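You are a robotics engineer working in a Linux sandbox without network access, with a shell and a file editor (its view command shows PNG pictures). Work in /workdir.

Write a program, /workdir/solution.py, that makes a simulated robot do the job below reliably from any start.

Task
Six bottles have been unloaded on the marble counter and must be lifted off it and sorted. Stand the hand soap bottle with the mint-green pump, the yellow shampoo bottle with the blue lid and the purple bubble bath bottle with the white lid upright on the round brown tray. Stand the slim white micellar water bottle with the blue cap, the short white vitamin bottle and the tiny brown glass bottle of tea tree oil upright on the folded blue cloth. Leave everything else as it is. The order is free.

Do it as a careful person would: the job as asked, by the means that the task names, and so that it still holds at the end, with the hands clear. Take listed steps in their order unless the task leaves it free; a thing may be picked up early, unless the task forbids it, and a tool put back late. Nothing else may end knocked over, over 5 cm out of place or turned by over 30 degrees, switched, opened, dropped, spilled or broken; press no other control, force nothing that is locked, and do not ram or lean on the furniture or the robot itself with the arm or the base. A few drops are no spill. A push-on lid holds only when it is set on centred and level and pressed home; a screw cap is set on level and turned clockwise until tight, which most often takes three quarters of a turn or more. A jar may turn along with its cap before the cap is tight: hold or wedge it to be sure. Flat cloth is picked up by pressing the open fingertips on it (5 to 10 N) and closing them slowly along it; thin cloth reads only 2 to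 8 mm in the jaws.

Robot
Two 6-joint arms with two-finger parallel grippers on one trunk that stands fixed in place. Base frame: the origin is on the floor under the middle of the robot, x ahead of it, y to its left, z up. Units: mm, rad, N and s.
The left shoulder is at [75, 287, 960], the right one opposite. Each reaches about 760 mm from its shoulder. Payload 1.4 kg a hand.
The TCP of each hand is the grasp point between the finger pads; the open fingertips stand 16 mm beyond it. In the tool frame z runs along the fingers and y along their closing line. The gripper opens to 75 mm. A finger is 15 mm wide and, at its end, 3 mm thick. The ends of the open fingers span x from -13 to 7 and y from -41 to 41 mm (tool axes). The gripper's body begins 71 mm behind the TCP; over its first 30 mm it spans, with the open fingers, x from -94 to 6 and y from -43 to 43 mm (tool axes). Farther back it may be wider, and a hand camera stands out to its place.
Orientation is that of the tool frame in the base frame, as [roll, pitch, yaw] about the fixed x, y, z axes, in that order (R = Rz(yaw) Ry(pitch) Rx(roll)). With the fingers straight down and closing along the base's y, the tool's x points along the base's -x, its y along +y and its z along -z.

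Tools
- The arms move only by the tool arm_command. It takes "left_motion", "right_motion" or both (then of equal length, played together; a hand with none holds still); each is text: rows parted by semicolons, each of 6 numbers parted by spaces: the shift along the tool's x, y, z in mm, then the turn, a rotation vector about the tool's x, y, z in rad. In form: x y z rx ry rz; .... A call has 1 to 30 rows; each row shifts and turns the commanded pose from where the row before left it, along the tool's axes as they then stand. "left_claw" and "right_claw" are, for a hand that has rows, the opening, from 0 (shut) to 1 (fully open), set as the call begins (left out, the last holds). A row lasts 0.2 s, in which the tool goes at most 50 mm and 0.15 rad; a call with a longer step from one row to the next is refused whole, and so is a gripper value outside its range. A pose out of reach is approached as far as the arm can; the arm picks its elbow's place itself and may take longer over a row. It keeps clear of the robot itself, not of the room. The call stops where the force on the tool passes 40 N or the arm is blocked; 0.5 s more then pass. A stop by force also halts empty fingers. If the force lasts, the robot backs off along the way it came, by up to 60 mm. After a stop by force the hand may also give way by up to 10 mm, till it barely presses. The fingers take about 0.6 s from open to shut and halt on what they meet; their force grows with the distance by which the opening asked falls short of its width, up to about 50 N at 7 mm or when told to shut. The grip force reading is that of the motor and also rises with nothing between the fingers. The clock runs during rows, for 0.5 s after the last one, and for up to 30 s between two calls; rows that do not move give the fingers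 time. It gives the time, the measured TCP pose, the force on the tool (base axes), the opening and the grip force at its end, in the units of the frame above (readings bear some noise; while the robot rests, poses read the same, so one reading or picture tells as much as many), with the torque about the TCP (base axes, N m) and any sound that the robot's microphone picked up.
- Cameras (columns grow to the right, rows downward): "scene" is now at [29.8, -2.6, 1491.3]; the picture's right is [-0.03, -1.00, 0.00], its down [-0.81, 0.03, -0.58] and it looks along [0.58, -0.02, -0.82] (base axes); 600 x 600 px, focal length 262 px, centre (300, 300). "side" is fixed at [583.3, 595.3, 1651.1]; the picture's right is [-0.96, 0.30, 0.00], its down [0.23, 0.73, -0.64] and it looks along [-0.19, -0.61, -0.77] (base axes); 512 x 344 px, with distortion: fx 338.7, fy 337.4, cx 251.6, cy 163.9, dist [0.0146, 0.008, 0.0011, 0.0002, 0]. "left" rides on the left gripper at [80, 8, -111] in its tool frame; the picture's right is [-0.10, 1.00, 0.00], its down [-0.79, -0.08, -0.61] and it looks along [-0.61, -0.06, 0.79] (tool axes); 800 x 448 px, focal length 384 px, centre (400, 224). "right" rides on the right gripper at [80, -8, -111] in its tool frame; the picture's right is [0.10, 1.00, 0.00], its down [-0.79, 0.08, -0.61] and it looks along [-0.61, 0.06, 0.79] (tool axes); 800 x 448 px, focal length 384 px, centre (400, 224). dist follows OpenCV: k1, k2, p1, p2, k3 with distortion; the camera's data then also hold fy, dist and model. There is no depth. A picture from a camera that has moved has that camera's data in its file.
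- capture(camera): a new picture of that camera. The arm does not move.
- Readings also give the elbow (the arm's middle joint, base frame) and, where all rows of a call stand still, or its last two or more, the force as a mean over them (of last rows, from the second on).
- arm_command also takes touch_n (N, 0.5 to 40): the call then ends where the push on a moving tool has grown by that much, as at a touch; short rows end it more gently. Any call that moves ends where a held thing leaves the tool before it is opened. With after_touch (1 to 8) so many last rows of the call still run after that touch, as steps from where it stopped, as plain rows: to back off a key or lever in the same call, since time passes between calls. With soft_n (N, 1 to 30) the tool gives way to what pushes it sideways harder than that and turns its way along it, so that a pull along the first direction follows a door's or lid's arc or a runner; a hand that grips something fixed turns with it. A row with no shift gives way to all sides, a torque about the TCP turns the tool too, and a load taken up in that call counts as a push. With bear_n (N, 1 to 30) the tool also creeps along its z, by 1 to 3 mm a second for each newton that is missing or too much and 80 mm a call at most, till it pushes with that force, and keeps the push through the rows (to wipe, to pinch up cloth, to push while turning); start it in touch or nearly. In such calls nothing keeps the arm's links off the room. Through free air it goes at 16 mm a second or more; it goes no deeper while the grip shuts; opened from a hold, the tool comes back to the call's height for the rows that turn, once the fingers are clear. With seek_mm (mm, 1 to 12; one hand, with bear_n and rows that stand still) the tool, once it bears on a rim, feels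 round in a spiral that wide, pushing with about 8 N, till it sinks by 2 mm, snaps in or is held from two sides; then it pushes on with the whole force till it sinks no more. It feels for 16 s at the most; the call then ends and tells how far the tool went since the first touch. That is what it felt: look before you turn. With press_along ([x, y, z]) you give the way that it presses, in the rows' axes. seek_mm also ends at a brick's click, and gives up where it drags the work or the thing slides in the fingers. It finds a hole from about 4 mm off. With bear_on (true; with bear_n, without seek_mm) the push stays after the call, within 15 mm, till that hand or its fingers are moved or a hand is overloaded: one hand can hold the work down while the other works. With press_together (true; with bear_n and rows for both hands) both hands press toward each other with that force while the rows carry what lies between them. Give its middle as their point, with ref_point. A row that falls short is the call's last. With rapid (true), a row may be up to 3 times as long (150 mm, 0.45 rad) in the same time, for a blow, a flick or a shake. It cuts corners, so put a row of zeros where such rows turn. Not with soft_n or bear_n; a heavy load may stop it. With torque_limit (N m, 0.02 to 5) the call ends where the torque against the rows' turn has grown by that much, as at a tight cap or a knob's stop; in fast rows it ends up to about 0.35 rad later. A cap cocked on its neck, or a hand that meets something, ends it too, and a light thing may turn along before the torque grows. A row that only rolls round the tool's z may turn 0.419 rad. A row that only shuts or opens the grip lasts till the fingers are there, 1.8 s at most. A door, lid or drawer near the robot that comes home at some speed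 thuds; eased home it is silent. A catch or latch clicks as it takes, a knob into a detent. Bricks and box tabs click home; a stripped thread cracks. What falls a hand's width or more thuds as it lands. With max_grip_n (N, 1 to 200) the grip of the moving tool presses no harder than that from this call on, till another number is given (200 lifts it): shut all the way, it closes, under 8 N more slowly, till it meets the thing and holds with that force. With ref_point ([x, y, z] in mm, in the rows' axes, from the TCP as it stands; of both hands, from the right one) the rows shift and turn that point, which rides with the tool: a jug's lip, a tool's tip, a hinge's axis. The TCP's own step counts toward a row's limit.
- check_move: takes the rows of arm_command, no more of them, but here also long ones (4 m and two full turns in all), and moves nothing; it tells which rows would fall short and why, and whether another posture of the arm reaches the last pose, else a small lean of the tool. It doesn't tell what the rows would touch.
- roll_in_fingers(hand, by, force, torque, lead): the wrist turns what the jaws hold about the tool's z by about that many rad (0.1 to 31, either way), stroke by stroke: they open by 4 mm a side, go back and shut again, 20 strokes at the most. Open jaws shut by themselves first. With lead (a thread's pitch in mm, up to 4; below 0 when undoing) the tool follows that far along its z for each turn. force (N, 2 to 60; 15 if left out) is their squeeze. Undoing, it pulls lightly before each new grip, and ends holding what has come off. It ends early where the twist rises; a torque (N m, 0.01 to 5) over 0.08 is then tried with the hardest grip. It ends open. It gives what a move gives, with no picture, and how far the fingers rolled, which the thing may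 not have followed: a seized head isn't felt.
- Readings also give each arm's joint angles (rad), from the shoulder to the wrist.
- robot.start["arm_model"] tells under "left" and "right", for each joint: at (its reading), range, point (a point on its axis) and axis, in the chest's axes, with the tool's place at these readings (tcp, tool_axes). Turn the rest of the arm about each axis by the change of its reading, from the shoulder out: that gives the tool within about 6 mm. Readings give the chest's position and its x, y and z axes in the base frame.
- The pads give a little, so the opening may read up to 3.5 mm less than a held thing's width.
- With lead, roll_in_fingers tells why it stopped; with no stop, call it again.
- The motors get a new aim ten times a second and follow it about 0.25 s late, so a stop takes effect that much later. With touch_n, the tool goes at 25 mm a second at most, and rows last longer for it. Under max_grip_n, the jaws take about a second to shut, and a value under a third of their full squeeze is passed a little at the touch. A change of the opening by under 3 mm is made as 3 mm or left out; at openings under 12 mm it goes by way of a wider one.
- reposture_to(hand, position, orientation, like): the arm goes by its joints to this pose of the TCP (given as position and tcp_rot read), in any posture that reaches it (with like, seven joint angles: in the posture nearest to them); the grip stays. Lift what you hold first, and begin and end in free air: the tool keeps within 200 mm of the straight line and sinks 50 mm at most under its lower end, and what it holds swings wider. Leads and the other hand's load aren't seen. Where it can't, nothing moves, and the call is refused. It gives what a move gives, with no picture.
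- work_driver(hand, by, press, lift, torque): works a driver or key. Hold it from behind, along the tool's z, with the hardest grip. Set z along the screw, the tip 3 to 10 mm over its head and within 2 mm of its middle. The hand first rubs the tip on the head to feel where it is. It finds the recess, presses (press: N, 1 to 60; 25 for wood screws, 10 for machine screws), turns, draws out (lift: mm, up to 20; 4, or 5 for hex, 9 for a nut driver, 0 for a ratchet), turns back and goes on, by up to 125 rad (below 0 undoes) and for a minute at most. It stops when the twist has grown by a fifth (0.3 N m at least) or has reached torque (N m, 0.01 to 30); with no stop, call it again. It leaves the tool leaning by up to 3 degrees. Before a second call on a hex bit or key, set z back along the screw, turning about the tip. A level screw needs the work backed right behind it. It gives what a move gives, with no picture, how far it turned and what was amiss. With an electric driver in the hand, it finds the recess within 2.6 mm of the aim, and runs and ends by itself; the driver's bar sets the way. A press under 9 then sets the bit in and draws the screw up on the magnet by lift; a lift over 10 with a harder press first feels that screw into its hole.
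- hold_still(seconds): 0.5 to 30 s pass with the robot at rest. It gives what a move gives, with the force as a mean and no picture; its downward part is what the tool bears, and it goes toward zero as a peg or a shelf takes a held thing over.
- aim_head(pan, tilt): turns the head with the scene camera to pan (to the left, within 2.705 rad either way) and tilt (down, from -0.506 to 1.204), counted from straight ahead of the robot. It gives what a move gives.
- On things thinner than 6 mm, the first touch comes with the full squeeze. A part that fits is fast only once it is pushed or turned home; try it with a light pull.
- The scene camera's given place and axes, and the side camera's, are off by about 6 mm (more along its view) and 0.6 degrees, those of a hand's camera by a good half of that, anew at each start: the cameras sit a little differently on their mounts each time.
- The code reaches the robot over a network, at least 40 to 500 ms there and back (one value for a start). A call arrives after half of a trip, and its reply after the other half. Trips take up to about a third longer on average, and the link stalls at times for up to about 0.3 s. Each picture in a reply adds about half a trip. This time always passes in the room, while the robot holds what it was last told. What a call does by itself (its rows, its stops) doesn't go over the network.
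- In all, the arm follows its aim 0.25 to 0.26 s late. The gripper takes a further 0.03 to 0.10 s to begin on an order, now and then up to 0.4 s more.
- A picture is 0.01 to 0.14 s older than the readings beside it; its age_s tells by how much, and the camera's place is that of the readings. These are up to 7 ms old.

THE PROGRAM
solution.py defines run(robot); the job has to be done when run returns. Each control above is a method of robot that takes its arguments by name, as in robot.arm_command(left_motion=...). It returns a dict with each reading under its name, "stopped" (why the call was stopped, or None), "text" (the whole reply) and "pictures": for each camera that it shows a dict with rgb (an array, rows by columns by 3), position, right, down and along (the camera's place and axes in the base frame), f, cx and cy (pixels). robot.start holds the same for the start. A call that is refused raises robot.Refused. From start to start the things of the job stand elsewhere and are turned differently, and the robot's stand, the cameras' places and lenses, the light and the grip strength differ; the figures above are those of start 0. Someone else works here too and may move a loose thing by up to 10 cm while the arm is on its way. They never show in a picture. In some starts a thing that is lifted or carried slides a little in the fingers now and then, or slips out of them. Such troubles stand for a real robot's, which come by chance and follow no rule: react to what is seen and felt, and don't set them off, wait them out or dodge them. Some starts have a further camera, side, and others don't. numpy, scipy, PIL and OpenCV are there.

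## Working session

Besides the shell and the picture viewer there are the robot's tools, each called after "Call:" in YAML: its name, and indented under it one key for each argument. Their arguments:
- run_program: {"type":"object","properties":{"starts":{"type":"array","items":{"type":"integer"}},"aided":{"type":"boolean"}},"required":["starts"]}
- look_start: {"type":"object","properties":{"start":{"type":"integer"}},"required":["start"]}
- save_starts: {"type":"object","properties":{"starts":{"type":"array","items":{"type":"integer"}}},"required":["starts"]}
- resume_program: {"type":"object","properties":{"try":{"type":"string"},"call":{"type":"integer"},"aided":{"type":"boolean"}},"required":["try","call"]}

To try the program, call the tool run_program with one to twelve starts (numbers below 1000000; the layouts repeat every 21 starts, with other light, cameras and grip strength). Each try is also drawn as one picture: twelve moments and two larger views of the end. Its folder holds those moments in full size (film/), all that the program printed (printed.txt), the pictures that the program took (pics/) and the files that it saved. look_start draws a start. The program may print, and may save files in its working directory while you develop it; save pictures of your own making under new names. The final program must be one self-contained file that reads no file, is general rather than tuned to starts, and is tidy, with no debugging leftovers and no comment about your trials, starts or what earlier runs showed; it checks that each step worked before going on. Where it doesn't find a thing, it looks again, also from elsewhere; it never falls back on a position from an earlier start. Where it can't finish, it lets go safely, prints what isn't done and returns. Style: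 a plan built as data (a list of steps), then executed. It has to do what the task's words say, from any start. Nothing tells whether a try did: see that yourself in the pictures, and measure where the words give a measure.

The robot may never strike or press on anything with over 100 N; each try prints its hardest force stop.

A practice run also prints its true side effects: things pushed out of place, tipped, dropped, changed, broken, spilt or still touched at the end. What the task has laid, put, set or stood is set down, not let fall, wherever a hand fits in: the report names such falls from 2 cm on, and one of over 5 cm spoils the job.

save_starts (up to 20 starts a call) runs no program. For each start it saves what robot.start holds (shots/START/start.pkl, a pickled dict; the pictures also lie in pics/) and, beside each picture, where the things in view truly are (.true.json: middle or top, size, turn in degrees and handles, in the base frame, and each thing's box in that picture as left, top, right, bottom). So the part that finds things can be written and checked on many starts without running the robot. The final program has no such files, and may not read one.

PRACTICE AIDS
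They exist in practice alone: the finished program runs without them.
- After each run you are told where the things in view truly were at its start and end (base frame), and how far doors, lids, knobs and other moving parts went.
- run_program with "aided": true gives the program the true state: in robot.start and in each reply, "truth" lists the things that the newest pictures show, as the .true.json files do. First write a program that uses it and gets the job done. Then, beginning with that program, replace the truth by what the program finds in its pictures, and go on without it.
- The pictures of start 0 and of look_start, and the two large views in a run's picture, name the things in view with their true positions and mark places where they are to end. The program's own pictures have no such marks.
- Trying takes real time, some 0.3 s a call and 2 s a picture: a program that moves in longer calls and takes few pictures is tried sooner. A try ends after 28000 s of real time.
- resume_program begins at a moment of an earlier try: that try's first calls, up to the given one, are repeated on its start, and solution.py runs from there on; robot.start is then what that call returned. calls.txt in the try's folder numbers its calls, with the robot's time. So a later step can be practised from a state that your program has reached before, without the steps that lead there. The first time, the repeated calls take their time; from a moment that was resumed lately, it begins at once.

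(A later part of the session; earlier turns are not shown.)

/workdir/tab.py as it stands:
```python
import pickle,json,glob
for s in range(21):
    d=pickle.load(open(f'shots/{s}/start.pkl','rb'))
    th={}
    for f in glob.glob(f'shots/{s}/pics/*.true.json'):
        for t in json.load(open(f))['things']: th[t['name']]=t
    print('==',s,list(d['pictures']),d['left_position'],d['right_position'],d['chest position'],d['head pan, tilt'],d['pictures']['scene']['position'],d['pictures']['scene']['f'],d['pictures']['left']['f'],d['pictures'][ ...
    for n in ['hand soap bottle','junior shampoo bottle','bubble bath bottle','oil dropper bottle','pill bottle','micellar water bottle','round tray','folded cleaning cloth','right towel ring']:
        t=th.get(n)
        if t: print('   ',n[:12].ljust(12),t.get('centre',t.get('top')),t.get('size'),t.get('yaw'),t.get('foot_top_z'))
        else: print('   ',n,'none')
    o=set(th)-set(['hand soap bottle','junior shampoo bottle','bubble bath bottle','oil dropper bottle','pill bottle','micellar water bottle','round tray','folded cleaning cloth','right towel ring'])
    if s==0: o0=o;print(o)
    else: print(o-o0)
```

```bash
cd /workdir; sed -i "s/d\['head pan, tilt'\]/d.get('head pan, tilt')/" tab.py; python3 tab.py;  python3 -c "
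import pickle
d=pickle.load(open('shots/2/start.pkl','rb'))
print(d['text']); print(d.keys())"
```

```text
== 0 ['scene', 'right', 'left', 'side'] [257.9, 92.3, 1024.2] [257.2, -466.1, 1019.7] [0.1, 0.1, 960.0] [-0.033, 0.953] [  29.8   -2.6 1491.3] 261.9 383.5 383.5
    hand soap bo [570.0, -350.0, 867.0] [65.0, 65.0, 135.0] -90.0 [800.0, 935.0]
    junior shamp [439.0, -358.0, 897.0] [76.0, 44.0, 195.0] -172.0 [800.0, 995.0]
    bubble bath  [436.0, -165.0, 888.0] [68.0, 42.0, 175.0] 151.0 [800.0, 975.0]
    oil dropper  [430.0, 50.0, 840.0] [32.0, 32.0, 80.0] -90.0 [800.0, 880.0]
    pill bottle  [439.0, 168.0, 848.0] [52.0, 52.0, 96.0] -32.0 [800.0, 896.0]
    micellar wat [464.0, 378.0, 866.0] [48.0, 48.0, 133.0] 175.0 [800.0, 933.0]
    round tray   [630.0, -140.0, 804.0] [170.0, 170.0] -90.0 None
    folded clean [613.0, 137.0, 810.0] [161.0, 168.0, 20.0] -63.0 [799.0, 821.0]
    right towel  [298.0, -490.0, 657.0] None None None
{'lid', 'junior shampoo bottle flip lid', 'pump collar', 'soap pump', 'basin downlight switch', 'bubble bath bottle flip lid'}
== 1 ['scene', 'right', 'left', 'side'] [254.5, 94.8, 1024.3] [245.5, -484.1, 1022.1] [0.0, -0.1, 959.8] [-0.127, 0.794] [  38.3  -10.8 1504.1] 282.0 383.5 383.5
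    hand soap bo [570.0, -400.0, 867.0] [65.0, 65.0, 135.0] -90.0 [800.0, 935.0]
    junior shamp [430.0, -372.0, 897.0] [76.0, 44.0, 195.0] 98.0 [800.0, 995.0]
    bubble bath  [424.0, -177.0, 888.0] [68.0, 42.0, 175.0] 121.0 [800.0, 975.0]
    oil dropper  [430.0, 0.0, 840.0] [32.0, 32.0, 80.0] -90.0 [800.0, 880.0]
    pill bottle  [417.0, 201.0, 848.0] [52.0, 52.0, 96.0] -67.0 [800.0, 896.0]
    micellar wat [563.0, 308.0, 866.0] [48.0, 48.0, 133.0] 67.0 [800.0, 933.0]
    round tray   [630.0, -190.0, 804.0] [170.0, 170.0] -90.0 None
    folded clean [620.0, 70.0, 810.0] [161.0, 168.0, 20.0] -90.0 [799.0, 821.0]
    right towel  [298.0, -540.0, 657.0] None None None
set()
== 2 ['scene', 'right', 'left', 'side'] [296.8, 149.8, 1023.9] [261.8, -461.2, 1021.3] [-0.1, -0.1, 960.1] None [ 459.6  166.8 1815.1] 585.3 383.5 383.5
    hand soap bo [570.0, -350.0, 867.0] [65.0, 65.0, 135.0] -90.0 [800.0, 935.0]
    junior shamp [383.0, -238.0, 897.0] [76.0, 44.0, 195.0] 13.0 [800.0, 995.0]
    bubble bath  [406.0, -50.0, 888.0] [68.0, 42.0, 175.0] 178.0 [800.0, 975.0]
    oil dropper  [430.0, 50.0, 840.0] [32.0, 32.0, 80.0] -90.0 [800.0, 880.0]
    pill bottle  [400.0, 167.0, 848.0] [52.0, 52.0, 96.0] 86.0 [800.0, 896.0]
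    micellar wat [448.0, 279.0, 866.0] [48.0, 48.0, 133.0] -138.0 [800.0, 933.0]
    round tray   [630.0, -140.0, 804.0] [170.0, 170.0] -90.0 None
    folded clean [624.0, 144.0, 810.0] [161.0, 168.0, 20.0] 18.0 [799.0, 821.0]
    right towel ring none
set()
== 3 ['scene', 'right', 'left', 'side'] [299.0, 142.7, 1023.7] [272.9, -448.0, 1020.4] [-0.2, -0.1, 959.9] [0.075, 0.979] [  28.     5.5 1489.4] 224.2 383.5 383.5
    hand soap bo [620.0, -300.0, 867.0] [65.0, 65.0, 135.0] -90.0 [800.0, 935.0]
    junior shamp [535.0, -334.0, 897.0] [76.0, 44.0, 195.0] -93.0 [800.0, 995.0]
    bubble bath  [456.0, -77.0, 888.0] [68.0, 42.0, 175.0] -64.0 [800.0, 975.0]
    oil dropper  [480.0, 100.0, 840.0] [32.0, 32.0, 80.0] -90.0 [800.0, 880.0]
    pill bottle  [475.0, 217.0, 848.0] [52.0, 52.0, 96.0] 93.0 [800.0, 896.0]
    micellar wat [603.0, 482.0, 866.0] [48.0, 48.0, 133.0] 71.0 [800.0, 933.0]
    round tray   [680.0, -90.0, 804.0] [170.0, 170.0] -90.0 None
    folded clean [689.0, 177.0, 810.0] [161.0, 168.0, 20.0] 7.0 [799.0, 821.0]
    right towel  [348.0, -440.0, 657.0] None None None
{'room lights switch'}
== 4 ['scene', 'right', 'left', 'side'] [255.7, 99.2, 1023.7] [242.1, -481.3, 1022.3] [-0.1, -0.1, 959.9] None [ 474.4 -349.7 1829.6] 550.0 383.5 383.5
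    hand soap bo [570.0, -400.0, 867.0] [65.0, 65.0, 135.0] -90.0 [800.0, 935.0]
    junior shamp [404.0, -417.0, 897.0] [76.0, 44.0, 195.0] -127.0 [800.0, 995.0]
    bubble bath  [432.0, -258.0, 888.0] [68.0, 42.0, 175.0] 47.0 [800.0, 975.0]
    oil dropper  [430.0, 0.0, 840.0] [32.0, 32.0, 80.0] -90.0 [800.0, 880.0]
    pill bottle  [401.0, 143.0, 848.0] [52.0, 52.0, 96.0] -91.0 [800.0, 896.0]
    micellar wat [488.0, 210.0, 866.0] [48.0, 48.0, 133.0] -105.0 [800.0, 933.0]
    round tray   [630.0, -190.0, 804.0] [170.0, 170.0] -90.0 None
    folded clean [641.0, 166.0, 810.0] [161.0, 168.0, 20.0] -13.0 [799.0, 821.0]
    right towel ring none
set()
== 5 ['scene', 'right', 'left', 'side'] [301.4, 144.6, 1023.9] [271.7, -448.6, 1021.7] [0.1, -0.1, 960.1] None [ 544.6  268.7 1810.3] 527.4 383.5 383.5
    hand soap bo [570.0, -300.0, 867.0] [65.0, 65.0, 135.0] -90.0 [800.0, 935.0]
    junior shamp [441.0, -279.0, 897.0] [76.0, 44.0, 195.0] -19.0 [800.0, 995.0]
    bubble bath  [437.0, 27.0, 888.0] [68.0, 42.0, 175.0] -77.0 [800.0, 975.0]
    oil dropper  [430.0, 100.0, 840.0] [32.0, 32.0, 80.0] -90.0 [800.0, 880.0]
    pill bottle  [400.0, 177.0, 848.0] [52.0, 52.0, 96.0] 49.0 [800.0, 896.0]
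    micellar wat [569.0, 336.0, 866.0] [48.0, 48.0, 133.0] 51.0 [800.0, 933.0]
    round tray   [630.0, -90.0, 804.0] [170.0, 170.0] -90.0 None
    folded clean [627.0, 170.0, 810.0] [161.0, 168.0, 20.0] -94.0 [799.0, 821.0]
    right towel ring none
{'room lights switch'}
== 6 ['scene', 'right', 'left', 'side'] [249.0, 110.1, 1024.1] [266.4, -457.0, 1020.5] [-0.0, -0.1, 960.2] [-0.063, 0.969] [  28.7   -4.7 1490.1] 227.5 383.5 383.5
    hand soap bo [570.0, -350.0, 867.0] [65.0, 65.0, 135.0] -90.0 [800.0, 935.0]
    junior shamp [457.0, -337.0, 897.0] [76.0, 44.0, 195.0] -141.0 [800.0, 995.0]
    bubble bath  [414.0, -170.0, 888.0] [68.0, 42.0, 175.0] 161.0 [800.0, 975.0]
    oil dropper  [430.0, 50.0, 840.0] [32.0, 32.0, 80.0] -90.0 [800.0, 880.0]
    pill bottle  [407.0, 233.0, 848.0] [52.0, 52.0, 96.0] -31.0 [800.0, 896.0]
    micellar wat [497.0, 376.0, 866.0] [48.0, 48.0, 133.0] 135.0 [800.0, 933.0]
    round tray   [630.0, -140.0, 804.0] [170.0, 170.0] -90.0 None
    folded clean [626.0, 207.0, 810.0] [161.0, 168.0, 20.0] 144.0 [799.0, 821.0]
    right towel  [298.0, -490.0, 657.0] None None None
set()
== 7 ['scene', 'right', 'left', 'side'] [253.8, 103.4, 1023.7] [242.4, -480.0, 1022.1] [0.1, -0.0, 960.0] [-0.115, 0.808] [  37.7   -9.7 1503. ] 278.7 383.5 383.5
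    hand soap bo [570.0, -400.0, 867.0] [65.0, 65.0, 135.0] -90.0 [800.0, 935.0]
    junior shamp [445.0, -395.0, 897.0] [76.0, 44.0, 195.0] -83.0 [800.0, 995.0]
    bubble bath  [414.0, -232.0, 888.0] [68.0, 42.0, 175.0] -16.0 [800.0, 975.0]
    oil dropper  [430.0, 0.0, 840.0] [32.0, 32.0, 80.0] -90.0 [800.0, 880.0]
    pill bottle  [401.0, 250.0, 848.0] [52.0, 52.0, 96.0] -126.0 [800.0, 896.0]
    micellar wat [550.0, 290.0, 866.0] [48.0, 48.0, 133.0] 92.0 [800.0, 933.0]
    round tray   [630.0, -190.0, 804.0] [170.0, 170.0] -90.0 None
    folded clean [631.0, 79.0, 810.0] [161.0, 168.0, 20.0] -86.0 [799.0, 821.0]
    right towel ring none
{'room lights switch'}
== 8 ['scene', 'right', 'left', 'side'] [249.7, 106.9, 1023.9] [271.0, -450.4, 1022.1] [0.1, -0.1, 960.1] None [ 445.5 -128.9 1859.9] 636.3 383.5 383.5
    hand soap bo [570.0, -300.0, 867.0] [65.0, 65.0, 135.0] -90.0 [800.0, 935.0]
    junior shamp [427.0, -215.0, 897.0] [76.0, 44.0, 195.0] 37.0 [800.0, 995.0]
    bubble bath  [449.0, -13.0, 888.0] [68.0, 42.0, 175.0] 103.0 [800.0, 975.0]
    oil dropper  [430.0, 100.0, 840.0] [32.0, 32.0, 80.0] -90.0 [800.0, 880.0]
    pill bottle  [488.0, 139.0, 848.0] [52.0, 52.0, 96.0] 179.0 [800.0, 896.0]
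    micellar wat [417.0, 291.0, 866.0] [48.0, 48.0, 133.0] -25.0 [800.0, 933.0]
    round tray   [630.0, -90.0, 804.0] [170.0, 170.0] -90.0 None
    folded clean [645.0, 177.0, 810.0] [161.0, 168.0, 20.0] 88.0 [799.0, 821.0]
    right towel ring none
{'room lights switch'}
== 9 ['scene', 'right', 'left', 'side'] [258.2, 90.5, 1023.9] [263.8, -459.2, 1021.3] [-0.1, 0.0, 960.0] None [ 664.5  207.  1888.8] 516.6 383.5 383.5
    hand soap bo [620.0, -350.0, 867.0] [65.0, 65.0, 135.0] -90.0 [800.0, 935.0]
    junior shamp [437.0, -304.0, 897.0] [76.0, 44.0, 195.0] 149.0 [800.0, 995.0]
    bubble bath  [432.0, -47.0, 888.0] [68.0, 42.0, 175.0] 177.0 [800.0, 975.0]
    oil dropper  [480.0, 50.0, 840.0] [32.0, 32.0, 80.0] -90.0 [800.0, 880.0]
    pill bottle  [474.0, 209.0, 848.0] [52.0, 52.0, 96.0] -155.0 [800.0, 896.0]
    micellar wat [623.0, 419.0, 866.0] [48.0, 48.0, 133.0] 141.0 [800.0, 933.0]
    round tray   [680.0, -140.0, 804.0] [170.0, 170.0] -90.0 None
    folded clean [659.0, 132.0, 810.0] [161.0, 168.0, 20.0] -9.0 [799.0, 821.0]
    right towel  [348.0, -490.0, 657.0] None None None
set()
== 10 ['scene', 'right', 'left', 'side'] [305.5, 299.8, 1023.2] [243.9, -485.8, 1021.6] [-0.1, -0.1, 960.0] [-0.103, 0.972] [  28.2   -7.7 1489.9] 277.6 383.5 383.5
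    hand soap bo [620.0, -400.0, 867.0] [65.0, 65.0, 135.0] -90.0 [800.0, 935.0]
    junior shamp [530.0, -443.0, 897.0] [76.0, 44.0, 195.0] -111.0 [800.0, 995.0]
    bubble bath  [438.0, -145.0, 888.0] [68.0, 42.0, 175.0] 105.0 [800.0, 975.0]
    oil dropper  [480.0, 0.0, 840.0] [32.0, 32.0, 80.0] -90.0 [800.0, 880.0]
    pill bottle  [432.0, 176.0, 848.0] [52.0, 52.0, 96.0] -117.0 [800.0, 896.0]
    micellar wat [574.0, 240.0, 866.0] [48.0, 48.0, 133.0] -58.0 [800.0, 933.0]
    round tray   [680.0, -190.0, 804.0] [170.0, 170.0] -90.0 None
    folded clean [685.0, 74.0, 810.0] [161.0, 168.0, 20.0] -105.0 [799.0, 821.0]
    right towel  [348.0, -540.0, 657.0] None None None
set()
== 11 ['scene', 'right', 'left', 'side'] [252.7, 106.4, 1024.0] [265.4, -462.9, 1023.0] [0.2, -0.1, 960.0] None [ 305.9  -20.1 1882.7] 483.6 383.5 383.5
    hand soap bo [570.0, -350.0, 867.0] [65.0, 65.0, 135.0] -90.0 [800.0, 935.0]
    junior shamp [404.0, -331.0, 897.0] [76.0, 44.0, 195.0] 26.0 [800.0, 995.0]
    bubble bath  [432.0, -189.0, 888.0] [68.0, 42.0, 175.0] 120.0 [800.0, 975.0]
    oil dropper  [430.0, 50.0, 840.0] [32.0, 32.0, 80.0] -90.0 [800.0, 880.0]
    pill bottle  [471.0, 328.0, 848.0] [52.0, 52.0, 96.0] 15.0 [800.0, 896.0]
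    micellar wat [556.0, 367.0, 866.0] [48.0, 48.0, 133.0] -46.0 [800.0, 933.0]
    round tray   [630.0, -140.0, 804.0] [170.0, 170.0] -90.0 None
    folded clean [619.0, 151.0, 810.0] [161.0, 168.0, 20.0] 50.0 [799.0, 821.0]
    right towel  [298.0, -490.0, 657.0] None None None
set()
== 12 ['scene', 'right', 'left', 'side'] [282.7, 176.5, 1024.3] [268.3, -452.1, 1021.9] [0.1, -0.0, 960.1] [0.054, 1.124] [  17.9    3.4 1479.4] 224.0 383.5 383.5
    hand soap bo [570.0, -350.0, 867.0] [65.0, 65.0, 135.0] -90.0 [800.0, 935.0]
    junior shamp [392.0, -200.0, 897.0] [76.0, 44.0, 195.0] 7.0 [800.0, 995.0]
    bubble bath  [389.0, -28.0, 888.0] [68.0, 42.0, 175.0] -28.0 [800.0, 975.0]
    oil dropper  [430.0, 50.0, 840.0] [32.0, 32.0, 80.0] -90.0 [800.0, 880.0]
    pill bottle  [408.0, 225.0, 848.0] [52.0, 52.0, 96.0] -51.0 [800.0, 896.0]
    micellar wat [511.0, 422.0, 866.0] [48.0, 48.0, 133.0] 131.0 [800.0, 933.0]
    round tray   [630.0, -140.0, 804.0] [170.0, 170.0] -90.0 None
    folded clean [608.0, 139.0, 810.0] [161.0, 168.0, 20.0] 117.0 [799.0, 821.0]
    right towel  [298.0, -490.0, 657.0] None None None
set()
== 13 ['scene', 'right', 'left', 'side'] [300.8, 141.0, 1024.4] [270.1, -451.6, 1022.0] [0.2, -0.2, 960.0] None [ 464.4  232.6 2175.5] 720.8 383.5 383.5
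    hand soap bo [570.0, -300.0, 867.0] [65.0, 65.0, 135.0] -90.0 [800.0, 935.0]
    junior shamp [395.0, -294.0, 897.0] [76.0, 44.0, 195.0] -72.0 [800.0, 995.0]
    bubble bath  [421.0, -145.0, 888.0] [68.0, 42.0, 175.0] -6.0 [800.0, 975.0]
    oil dropper  [430.0, 100.0, 840.0] [32.0, 32.0, 80.0] -90.0 [800.0, 880.0]
    pill bottle  [462.0, 307.0, 848.0] [52.0, 52.0, 96.0] -131.0 [800.0, 896.0]
    micellar wat [551.0, 310.0, 866.0] [48.0, 48.0, 133.0] 102.0 [800.0, 933.0]
    round tray   [630.0, -90.0, 804.0] [170.0, 170.0] -90.0 None
    folded clean [620.0, 170.0, 810.0] [161.0, 168.0, 20.0] -90.0 [799.0, 821.0]
    right towel ring none
set()
== 14 ['scene', 'right', 'left', 'side'] [263.4, 66.2, 1024.1] [249.1, -477.8, 1022.9] [0.2, -0.1, 959.9] [-0.22, 0.967] [  27.2  -16.3 1490.2] 297.2 383.5 383.5
    hand soap bo [570.0, -400.0, 867.0] [65.0, 65.0, 135.0] -90.0 [800.0, 935.0]
    junior shamp [451.0, -432.0, 897.0] [76.0, 44.0, 195.0] 10.0 [800.0, 995.0]
    bubble bath  [439.0, -134.0, 888.0] [68.0, 42.0, 175.0] 131.0 [800.0, 975.0]
    oil dropper  [430.0, 0.0, 840.0] [32.0, 32.0, 80.0] -90.0 [800.0, 880.0]
    pill bottle  [384.0, 175.0, 848.0] [52.0, 52.0, 96.0] 175.0 [800.0, 896.0]
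    micellar wat [452.0, 237.0, 866.0] [48.0, 48.0, 133.0] 7.0 [800.0, 933.0]
    round tray   [630.0, -190.0, 804.0] [170.0, 170.0] -90.0 None
    folded clean [666.0, 160.0, 810.0] [161.0, 168.0, 20.0] -149.0 [799.0, 821.0]
    right towel ring none
{'room lights switch'}
== 15 ['scene', 'right', 'left', 'side'] [258.6, 85.8, 1024.4] [254.7, -469.1, 1022.1] [-0.2, -0.3, 960.0] None [ 205.2  214.1 1837.9] 539.2 383.5 383.5
    hand soap bo [570.0, -350.0, 867.0] [65.0, 65.0, 135.0] -90.0 [800.0, 935.0]
    junior shamp [415.0, -383.0, 897.0] [76.0, 44.0, 195.0] 173.0 [800.0, 995.0]
    bubble bath  [376.0, -191.0, 888.0] [68.0, 42.0, 175.0] 112.0 [800.0, 975.0]
    oil dropper  [430.0, 50.0, 840.0] [32.0, 32.0, 80.0] -90.0 [800.0, 880.0]
    pill bottle  [436.0, 161.0, 848.0] [52.0, 52.0, 96.0] 79.0 [800.0, 896.0]
    micellar wat [439.0, 372.0, 866.0] [48.0, 48.0, 133.0] -171.0 [800.0, 933.0]
    round tray   [630.0, -140.0, 804.0] [170.0, 170.0] -90.0 None
    folded clean [628.0, 130.0, 810.0] [161.0, 168.0, 20.0] 122.0 [799.0, 821.0]
    right towel ring none
{'room lights switch'}
== 16 ['scene', 'right', 'left', 'side'] [253.3, 101.5, 1024.5] [259.3, -469.3, 1021.1] [0.1, -0.1, 959.9] None [ 503.  -362.1 1858.1] 621.0 383.5 383.5
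    hand soap bo [620.0, -350.0, 867.0] [65.0, 65.0, 135.0] -90.0 [800.0, 935.0]
    junior shamp [471.0, -367.0, 897.0] [76.0, 44.0, 195.0] 121.0 [800.0, 995.0]
    bubble bath  [425.0, -164.0, 888.0] [68.0, 42.0, 175.0] -110.0 [800.0, 975.0]
    oil dropper  [480.0, 50.0, 840.0] [32.0, 32.0, 80.0] -90.0 [800.0, 880.0]
    pill bottle  [432.0, 208.0, 848.0] [52.0, 52.0, 96.0] -168.0 [800.0, 896.0]
    micellar wat [528.0, 356.0, 866.0] [48.0, 48.0, 133.0] -83.0 [800.0, 933.0]
    round tray   [680.0, -140.0, 804.0] [170.0, 170.0] -90.0 None
    folded clean [684.0, 130.0, 810.0] [161.0, 168.0, 20.0] 171.0 [799.0, 821.0]
    right towel  [348.0, -490.0, 657.0] None None None
set()
== 17 ['scene', 'right', 'left', 'side'] [251.2, 104.9, 1024.5] [259.0, -464.7, 1020.5] [-0.0, -0.0, 960.0] None [ 389.  -278.2 1830.9] 667.7 383.5 383.5
    hand soap bo [570.0, -350.0, 867.0] [65.0, 65.0, 135.0] -90.0 [800.0, 935.0]
    junior shamp [412.0, -253.0, 897.0] [76.0, 44.0, 195.0] 97.0 [800.0, 995.0]
    bubble bath  [392.0, -18.0, 888.0] [68.0, 42.0, 175.0] 145.0 [800.0, 975.0]
    oil dropper  [430.0, 50.0, 840.0] [32.0, 32.0, 80.0] -90.0 [800.0, 880.0]
    pill bottle  [406.0, 116.0, 848.0] [52.0, 52.0, 96.0] 39.0 [800.0, 896.0]
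    micellar wat [602.0, 286.0, 866.0] [48.0, 48.0, 133.0] -103.0 [800.0, 933.0]
    round tray   [630.0, -140.0, 804.0] [170.0, 170.0] -90.0 None
    folded clean [620.0, 120.0, 810.0] [161.0, 168.0, 20.0] -90.0 [799.0, 821.0]
    right towel  [298.0, -490.0, 657.0] None None None
set()
== 18 ['scene', 'right', 'left', 'side'] [249.0, 112.7, 1024.8] [249.5, -473.8, 1022.1] [-0.1, 0.1, 960.1] [-0.182, 0.874] [  33.3  -14.6 1497.6] 298.6 383.5 383.5
    hand soap bo [570.0, -350.0, 867.0] [65.0, 65.0, 135.0] -90.0 [800.0, 935.0]
    junior shamp [431.0, -414.0, 897.0] [76.0, 44.0, 195.0] -72.0 [800.0, 995.0]
    bubble bath  [431.0, -229.0, 888.0] [68.0, 42.0, 175.0] -127.0 [800.0, 975.0]
    oil dropper  [430.0, 50.0, 840.0] [32.0, 32.0, 80.0] -90.0 [800.0, 880.0]
    pill bottle  [418.0, 143.0, 848.0] [52.0, 52.0, 96.0] -34.0 [800.0, 896.0]
    micellar wat [519.0, 278.0, 866.0] [48.0, 48.0, 133.0] -179.0 [800.0, 933.0]
    round tray   [630.0, -140.0, 804.0] [170.0, 170.0] -90.0 None
    folded clean [611.0, 135.0, 810.0] [161.0, 168.0, 20.0] 108.0 [799.0, 821.0]
    right towel ring none
set()
== 19 ['scene', 'right', 'left', 'side'] [256.9, 95.2, 1023.7] [267.3, -455.9, 1021.6] [-0.1, -0.0, 960.0] None [ 290.4  -40.1 1898.6] 510.0 383.5 383.5
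    hand soap bo [570.0, -350.0, 867.0] [65.0, 65.0, 135.0] -90.0 [800.0, 935.0]
    junior shamp [446.0, -311.0, 897.0] [76.0, 44.0, 195.0] -97.0 [800.0, 995.0]
    bubble bath  [403.0, -74.0, 888.0] [68.0, 42.0, 175.0] 22.0 [800.0, 975.0]
    oil dropper  [430.0, 50.0, 840.0] [32.0, 32.0, 80.0] -90.0 [800.0, 880.0]
    pill bottle  [463.0, 277.0, 848.0] [52.0, 52.0, 96.0] 92.0 [800.0, 896.0]
    micellar wat [521.0, 408.0, 866.0] [48.0, 48.0, 133.0] -27.0 [800.0, 933.0]
    round tray   [630.0, -140.0, 804.0] [170.0, 170.0] -90.0 None
    folded clean [615.0, 152.0, 810.0] [161.0, 168.0, 20.0] -97.0 [799.0, 821.0]
    right towel  [298.0, -490.0, 657.0] None None None
set()
== 20 ['scene', 'right', 'left', 'side'] [258.0, 84.1, 1024.2] [255.5, -473.3, 1023.0] [0.1, -0.0, 959.9] None [ 349.9   -8.8 1888. ] 541.5 383.5 383.5
    hand soap bo [620.0, -400.0, 867.0] [65.0, 65.0, 135.0] -90.0 [800.0, 935.0]
    junior shamp [431.0, -326.0, 897.0] [76.0, 44.0, 195.0] -144.0 [800.0, 995.0]
    bubble bath  [450.0, -92.0, 888.0] [68.0, 42.0, 175.0] -102.0 [800.0, 975.0]
    oil dropper  [480.0, 0.0, 840.0] [32.0, 32.0, 80.0] -90.0 [800.0, 880.0]
    pill bottle  [462.0, 208.0, 848.0] [52.0, 52.0, 96.0] 57.0 [800.0, 896.0]
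    micellar wat [578.0, 308.0, 866.0] [48.0, 48.0, 133.0] -35.0 [800.0, 933.0]
    round tray   [680.0, -190.0, 804.0] [170.0, 170.0] -90.0 None
    folded clean [678.0, 126.0, 810.0] [161.0, 168.0, 20.0] 163.0 [799.0, 821.0]
    right towel  [348.0, -540.0, 657.0] None None None
{'room lights switch'}
time: 0.0
left_position: [296.8, 149.8, 1023.9]
left_tcp_rot: [-3.137, -0.003, 3.136]
left_contact_force: [-1.1, -0.7, -0.4]
left_ft_torque: [-0.02, 0.0, -0.01]
left_opening: 74.9
left_grasp_force: 0.0
left_joint angles: [0.489, 0.194, 0.0, 1.438, 1.511, 1.564, 0.483]
left_elbow: [122.0, 267.0, 1218.9]
right_position: [261.8, -461.2, 1021.3]
right_tcp_rot: [-3.129, 0.0, -3.141]
right_contact_force: [0.1, 0.0, 0.0]
right_ft_torque: [0.01, -0.02, -0.01]
right_opening: 74.9
right_grasp_force: 0.0
right_joint angles: [-0.574, 0.089, 0.0, 1.567, 1.48, 1.581, -0.574]
right_elbow: [95.9, -324.0, 1223.1]
chest position: [-0.1, -0.1, 960.1]
chest axes: [[1.0, -0.0002, 0.0], [0.0002, 1.0, 0.0], [0.0, 0.0, 1.0]]
dict_keys(['stopped', 'text', 'time', 'left_position', 'left_tcp_rot', 'left_contact_force', 'left_ft_torque', 'left_opening', 'left_grasp_force', 'left_joint angles', 'left_elbow', 'right_position', 'right_tcp_rot', 'right_contact_force', 'right_ft_torque', 'right_opening', 'right_grasp_force', 'right_joint angles', 'right_elbow', 'chest position', 'chest axes', 'pictures', 'arm_model'])
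```

View /workdir/v/scenes0.png

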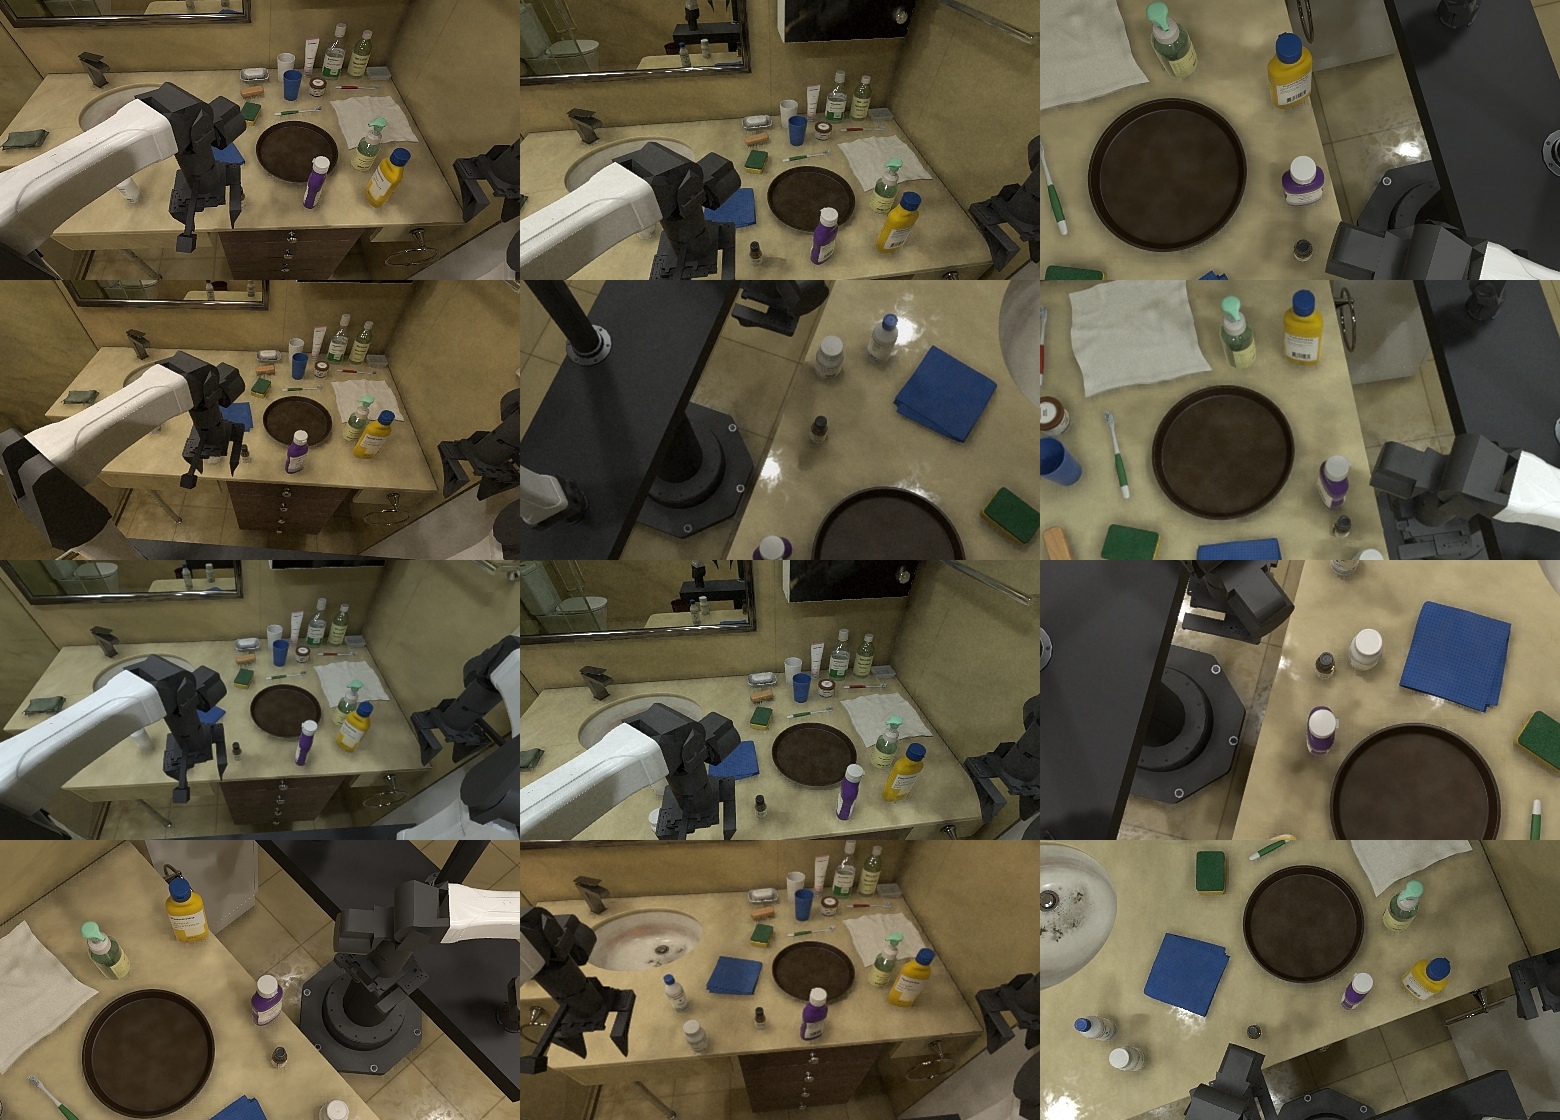

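View /workdir/v/s0.png

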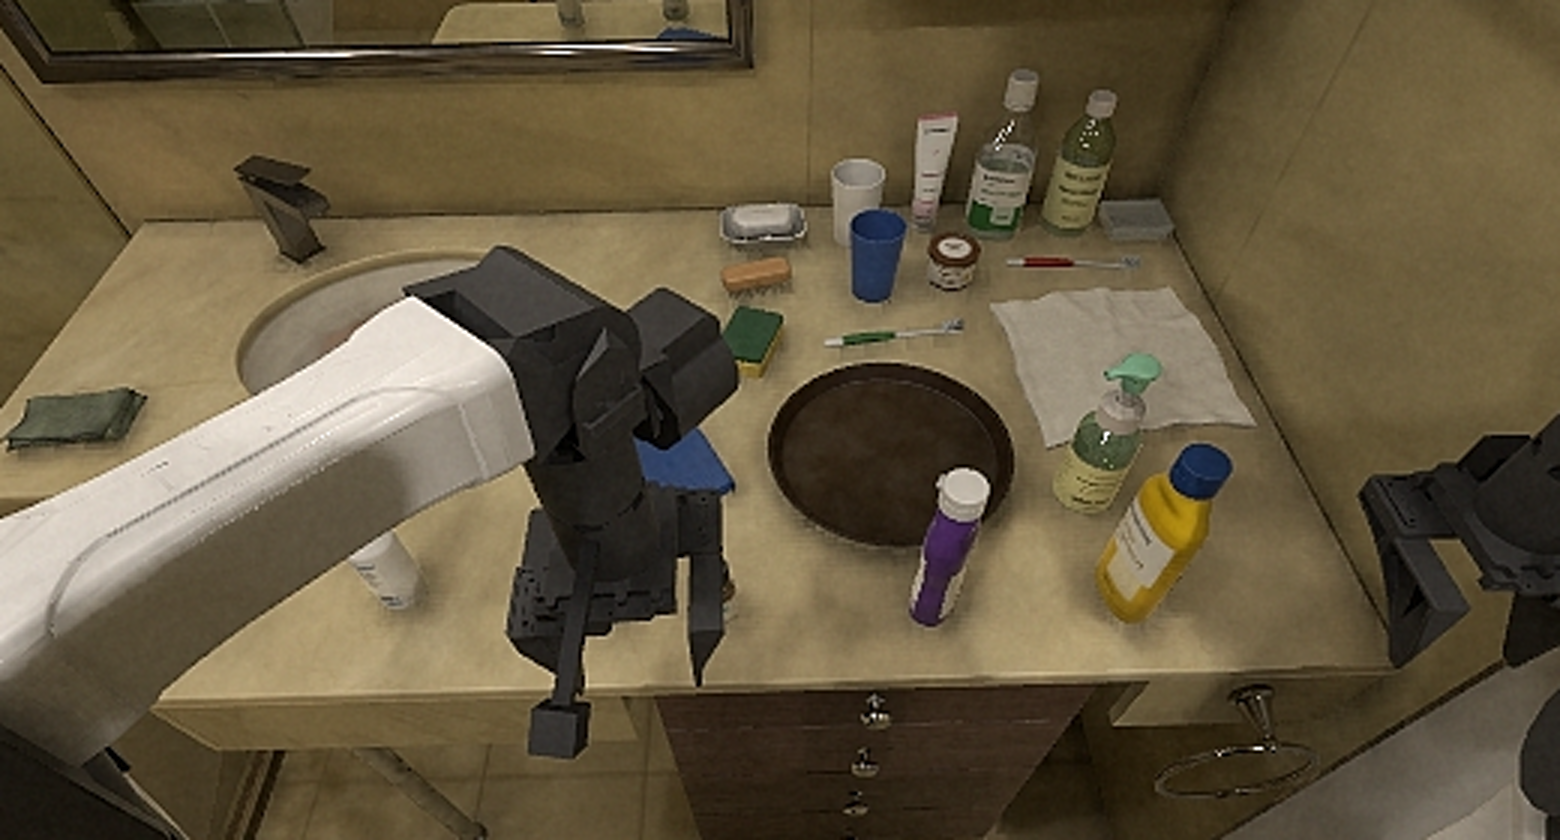

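View /workdir/v/s0side.png

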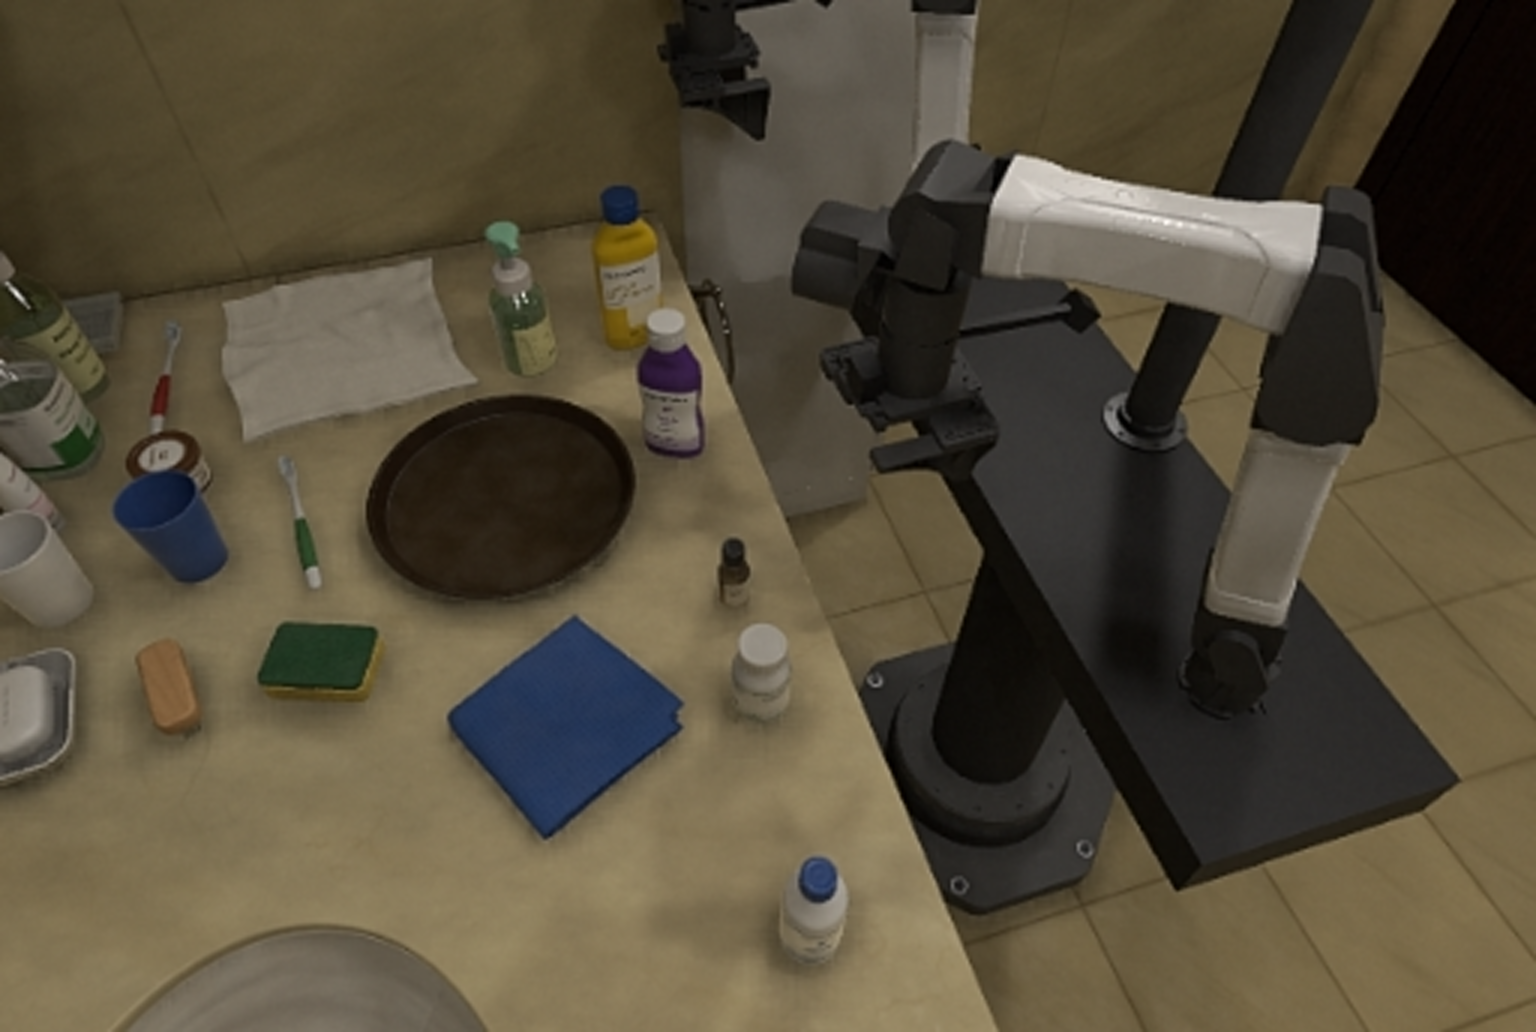

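```bash
cd /workdir; python3 -c "
import cv2,numpy as np,pickle
def sheet(cam,ss,w,h,cols,name):
    out=[]
    for s in ss:
        im=cv2.imread(f'shots/{s}/pics/000_{cam}.png')
        c=np.zeros((h,w,3),np.uint8)
        if im is not None:
            k=min(w/im.shape[1],h/im.shape[0]); im=cv2.resize(im,None,fx=k,fy=k,interpolation=cv2.INTER_AREA)
            c[:im.shape[0],:im.shape[1]]=im[:h,:w]
        cv2.putText(c,str(s),(5,25),0,.8,(0,0,255),2)
        out.append(c)
    while len(out)%cols: out.append(out[0]*0)
    cv2.imwrite(name,np.vstack([np.hstack(out[i:i+cols]) for i in range(0,len(out),cols)]))
sheet('scene',[2,4,5,8,9,11,13,15,16,17,19,20],520,390,3,'v/a.png')
sheet('side',range(21),384,258,4,'v/b.png')
sheet('left',range(12),533,300,3,'v/c.png')
for s in range(21):
    d=pickle.load(open(f'shots/{s}/start.pkl','rb'))
    for c in ['scene','side']:
        p=d['pictures'][c]; print(s,c,p['rgb'].shape,p['position'],p['along'],p['f'],p.get('dist'),p.get('model'))
"
```

```text
0 scene (600, 600, 3) [  29.8   -2.6 1491.3] [ 0.5787 -0.0194 -0.8153] 261.9 None None
0 side (344, 512, 3) [ 583.3  595.3 1651.1] [-0.1893 -0.6119 -0.768 ] 338.7 [0.0146 0.008  0.0011 0.0002 0.    ] radial
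1 scene (600, 600, 3) [  38.3  -10.8 1504.1] [ 0.6948 -0.089  -0.7137] 282.0 None None
1 side (344, 512, 3) [ 480.8  592.  1596.1] [-0.1197 -0.6642 -0.7379] 336.3 [0.0146 0.008  0.0011 0.0002 0.    ] radial
2 scene (600, 600, 3) [ 459.6  166.8 1815.1] [-0.0534 -0.2335 -0.9709] 585.3 None None
2 side (344, 512, 3) [-693.8 1304.5 2131.2] [ 0.5231 -0.6569 -0.5431] 480.5 [0.0146 0.008  0.0011 0.0002 0.    ] radial
3 scene (600, 600, 3) [  28.     5.5 1489.4] [ 0.5567  0.0413 -0.8297] 224.2 None None
3 side (344, 512, 3) [ 934.8  655.  1604.5] [-0.4313 -0.5835 -0.6881] 376.3 [0.0146 0.008  0.0011 0.0002 0.    ] radial
4 scene (600, 600, 3) [ 474.4 -349.7 1829.6] [-0.0908  0.2502 -0.9639] 550.0 None None
4 side (344, 512, 3) [-668.7 1668.3 1385.8] [ 0.5114 -0.8343 -0.2058] 480.5 [0.0146 0.008  0.0011 0.0002 0.    ] radial
5 scene (600, 600, 3) [ 544.6  268.7 1810.3] [-0.0544 -0.3087 -0.9496] 527.4 None None
5 side (344, 512, 3) [-115.5  632.1 1149.5] [ 0.6614 -0.72   -0.2102] 459.4 [0.0146 0.008  0.0011 0.0002 0.    ] radial
6 scene (600, 600, 3) [  28.7   -4.7 1490.1] [ 0.5648 -0.0354 -0.8245] 227.5 None None
6 side (344, 512, 3) [ 245.3  711.4 1489.8] [ 0.2086 -0.7597 -0.6159] 375.0 [0.0146 0.008  0.0011 0.0002 0.    ] radial
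7 scene (600, 600, 3) [  37.7   -9.7 1503. ] [ 0.6864 -0.0799 -0.7228] 278.7 None None
7 side (344, 512, 3) [ 607.   655.1 1507.6] [-0.2842 -0.7165 -0.637 ] 376.8 [0.0146 0.008  0.0011 0.0002 0.    ] radial
8 scene (600, 600, 3) [ 445.5 -128.9 1859.9] [-0.0242  0.0926 -0.9954] 636.3 None None
8 side (344, 512, 3) [-429.9  746.8 1212.3] [ 0.7142 -0.6701 -0.2022] 480.5 [0.0146 0.008  0.0011 0.0002 0.    ] radial
9 scene (600, 600, 3) [ 664.5  207.  1888.8] [-0.1861 -0.2206 -0.9575] 516.6 None None
9 side (344, 512, 3) [-105.   729.6 1141.2] [ 0.6521 -0.7372 -0.1772] 429.1 [0.0146 0.008  0.0011 0.0002 0.    ] radial
10 scene (600, 600, 3) [  28.2   -7.7 1489.9] [ 0.5603 -0.0578 -0.8263] 277.6 None None
10 side (344, 512, 3) [ 676.1  492.8 1660.2] [-0.2161 -0.608  -0.764 ] 366.5 [0.0146 0.008  0.0011 0.0002 0.    ] radial
11 scene (600, 600, 3) [ 305.9  -20.1 1882.7] [ 0.0999 -0.0367 -0.9943] 483.6 None None
11 side (344, 512, 3) [-720.8 1122.5 1257.7] [ 0.7255 -0.6665 -0.1715] 480.5 [0.0146 0.008  0.0011 0.0002 0.    ] radial
12 scene (600, 600, 3) [  17.9    3.4 1479.4] [ 0.4318  0.0232 -0.9017] 224.0 None None
12 side (344, 512, 3) [ 560.7  691.1 1595.4] [-0.1776 -0.6602 -0.7298] 336.3 [0.0146 0.008  0.0011 0.0002 0.    ] radial
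13 scene (600, 600, 3) [ 464.4  232.6 2175.5] [-0.0527 -0.2213 -0.9738] 720.8 None None
13 side (344, 512, 3) [   4.3  690.8 1151.6] [ 0.5005 -0.8301 -0.2459] 480.5 [0.0146 0.008  0.0011 0.0002 0.    ] radial
14 scene (600, 600, 3) [  27.2  -16.3 1490.2] [ 0.5537 -0.1239 -0.8234] 297.2 None None
14 side (344, 512, 3) [ 897.1  491.7 1484.7] [-0.5352 -0.5582 -0.634 ] 377.1 [0.0146 0.008  0.0011 0.0002 0.    ] radial
15 scene (600, 600, 3) [ 205.2  214.1 1837.9] [ 0.1944 -0.3061 -0.9319] 539.2 None None
15 side (344, 512, 3) [-154.2 1046.3 1269.4] [ 0.433  -0.8622 -0.2628] 480.5 [0.0146 0.008  0.0011 0.0002 0.    ] radial
16 scene (600, 600, 3) [ 503.  -362.1 1858.1] [-0.0718  0.2983 -0.9518] 621.0 None None
16 side (344, 512, 3) [-1400.   1890.5  1640. ] [ 0.6862 -0.6878 -0.237 ] 480.5 [0.0146 0.008  0.0011 0.0002 0.    ] radial
17 scene (600, 600, 3) [ 389.  -278.2 1830.9] [ 0.0119  0.2406 -0.9706] 667.7 None None
17 side (344, 512, 3) [-103.7  936.1 1411.7] [ 0.4509 -0.8044 -0.3868] 480.5 [0.0146 0.008  0.0011 0.0002 0.    ] radial
18 scene (600, 600, 3) [  33.3  -14.6 1497.6] [ 0.6314 -0.1162 -0.7667] 298.6 None None
18 side (344, 512, 3) [ 593.   456.3 1662.8] [-0.2377 -0.5463 -0.8032] 334.3 [0.0146 0.008  0.0011 0.0002 0.    ] radial
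19 scene (600, 600, 3) [ 290.4  -40.1 1898.6] [ 0.1322  0.008  -0.9912] 510.0 None None
19 side (344, 512, 3) [-1445.2  1777.6  1953.5] [ 0.6781 -0.6488 -0.3455] 480.5 [0.0146 0.008  0.0011 0.0002 0.    ] radial
20 scene (600, 600, 3) [ 349.9   -8.8 1888. ] [ 0.1513 -0.1508 -0.9769] 541.5 None None
20 side (344, 512, 3) [   4.3  673.9 1225.2] [ 0.5836 -0.7537 -0.3023] 480.5 [0.0146 0.008  0.0011 0.0002 0.    ] radial
```

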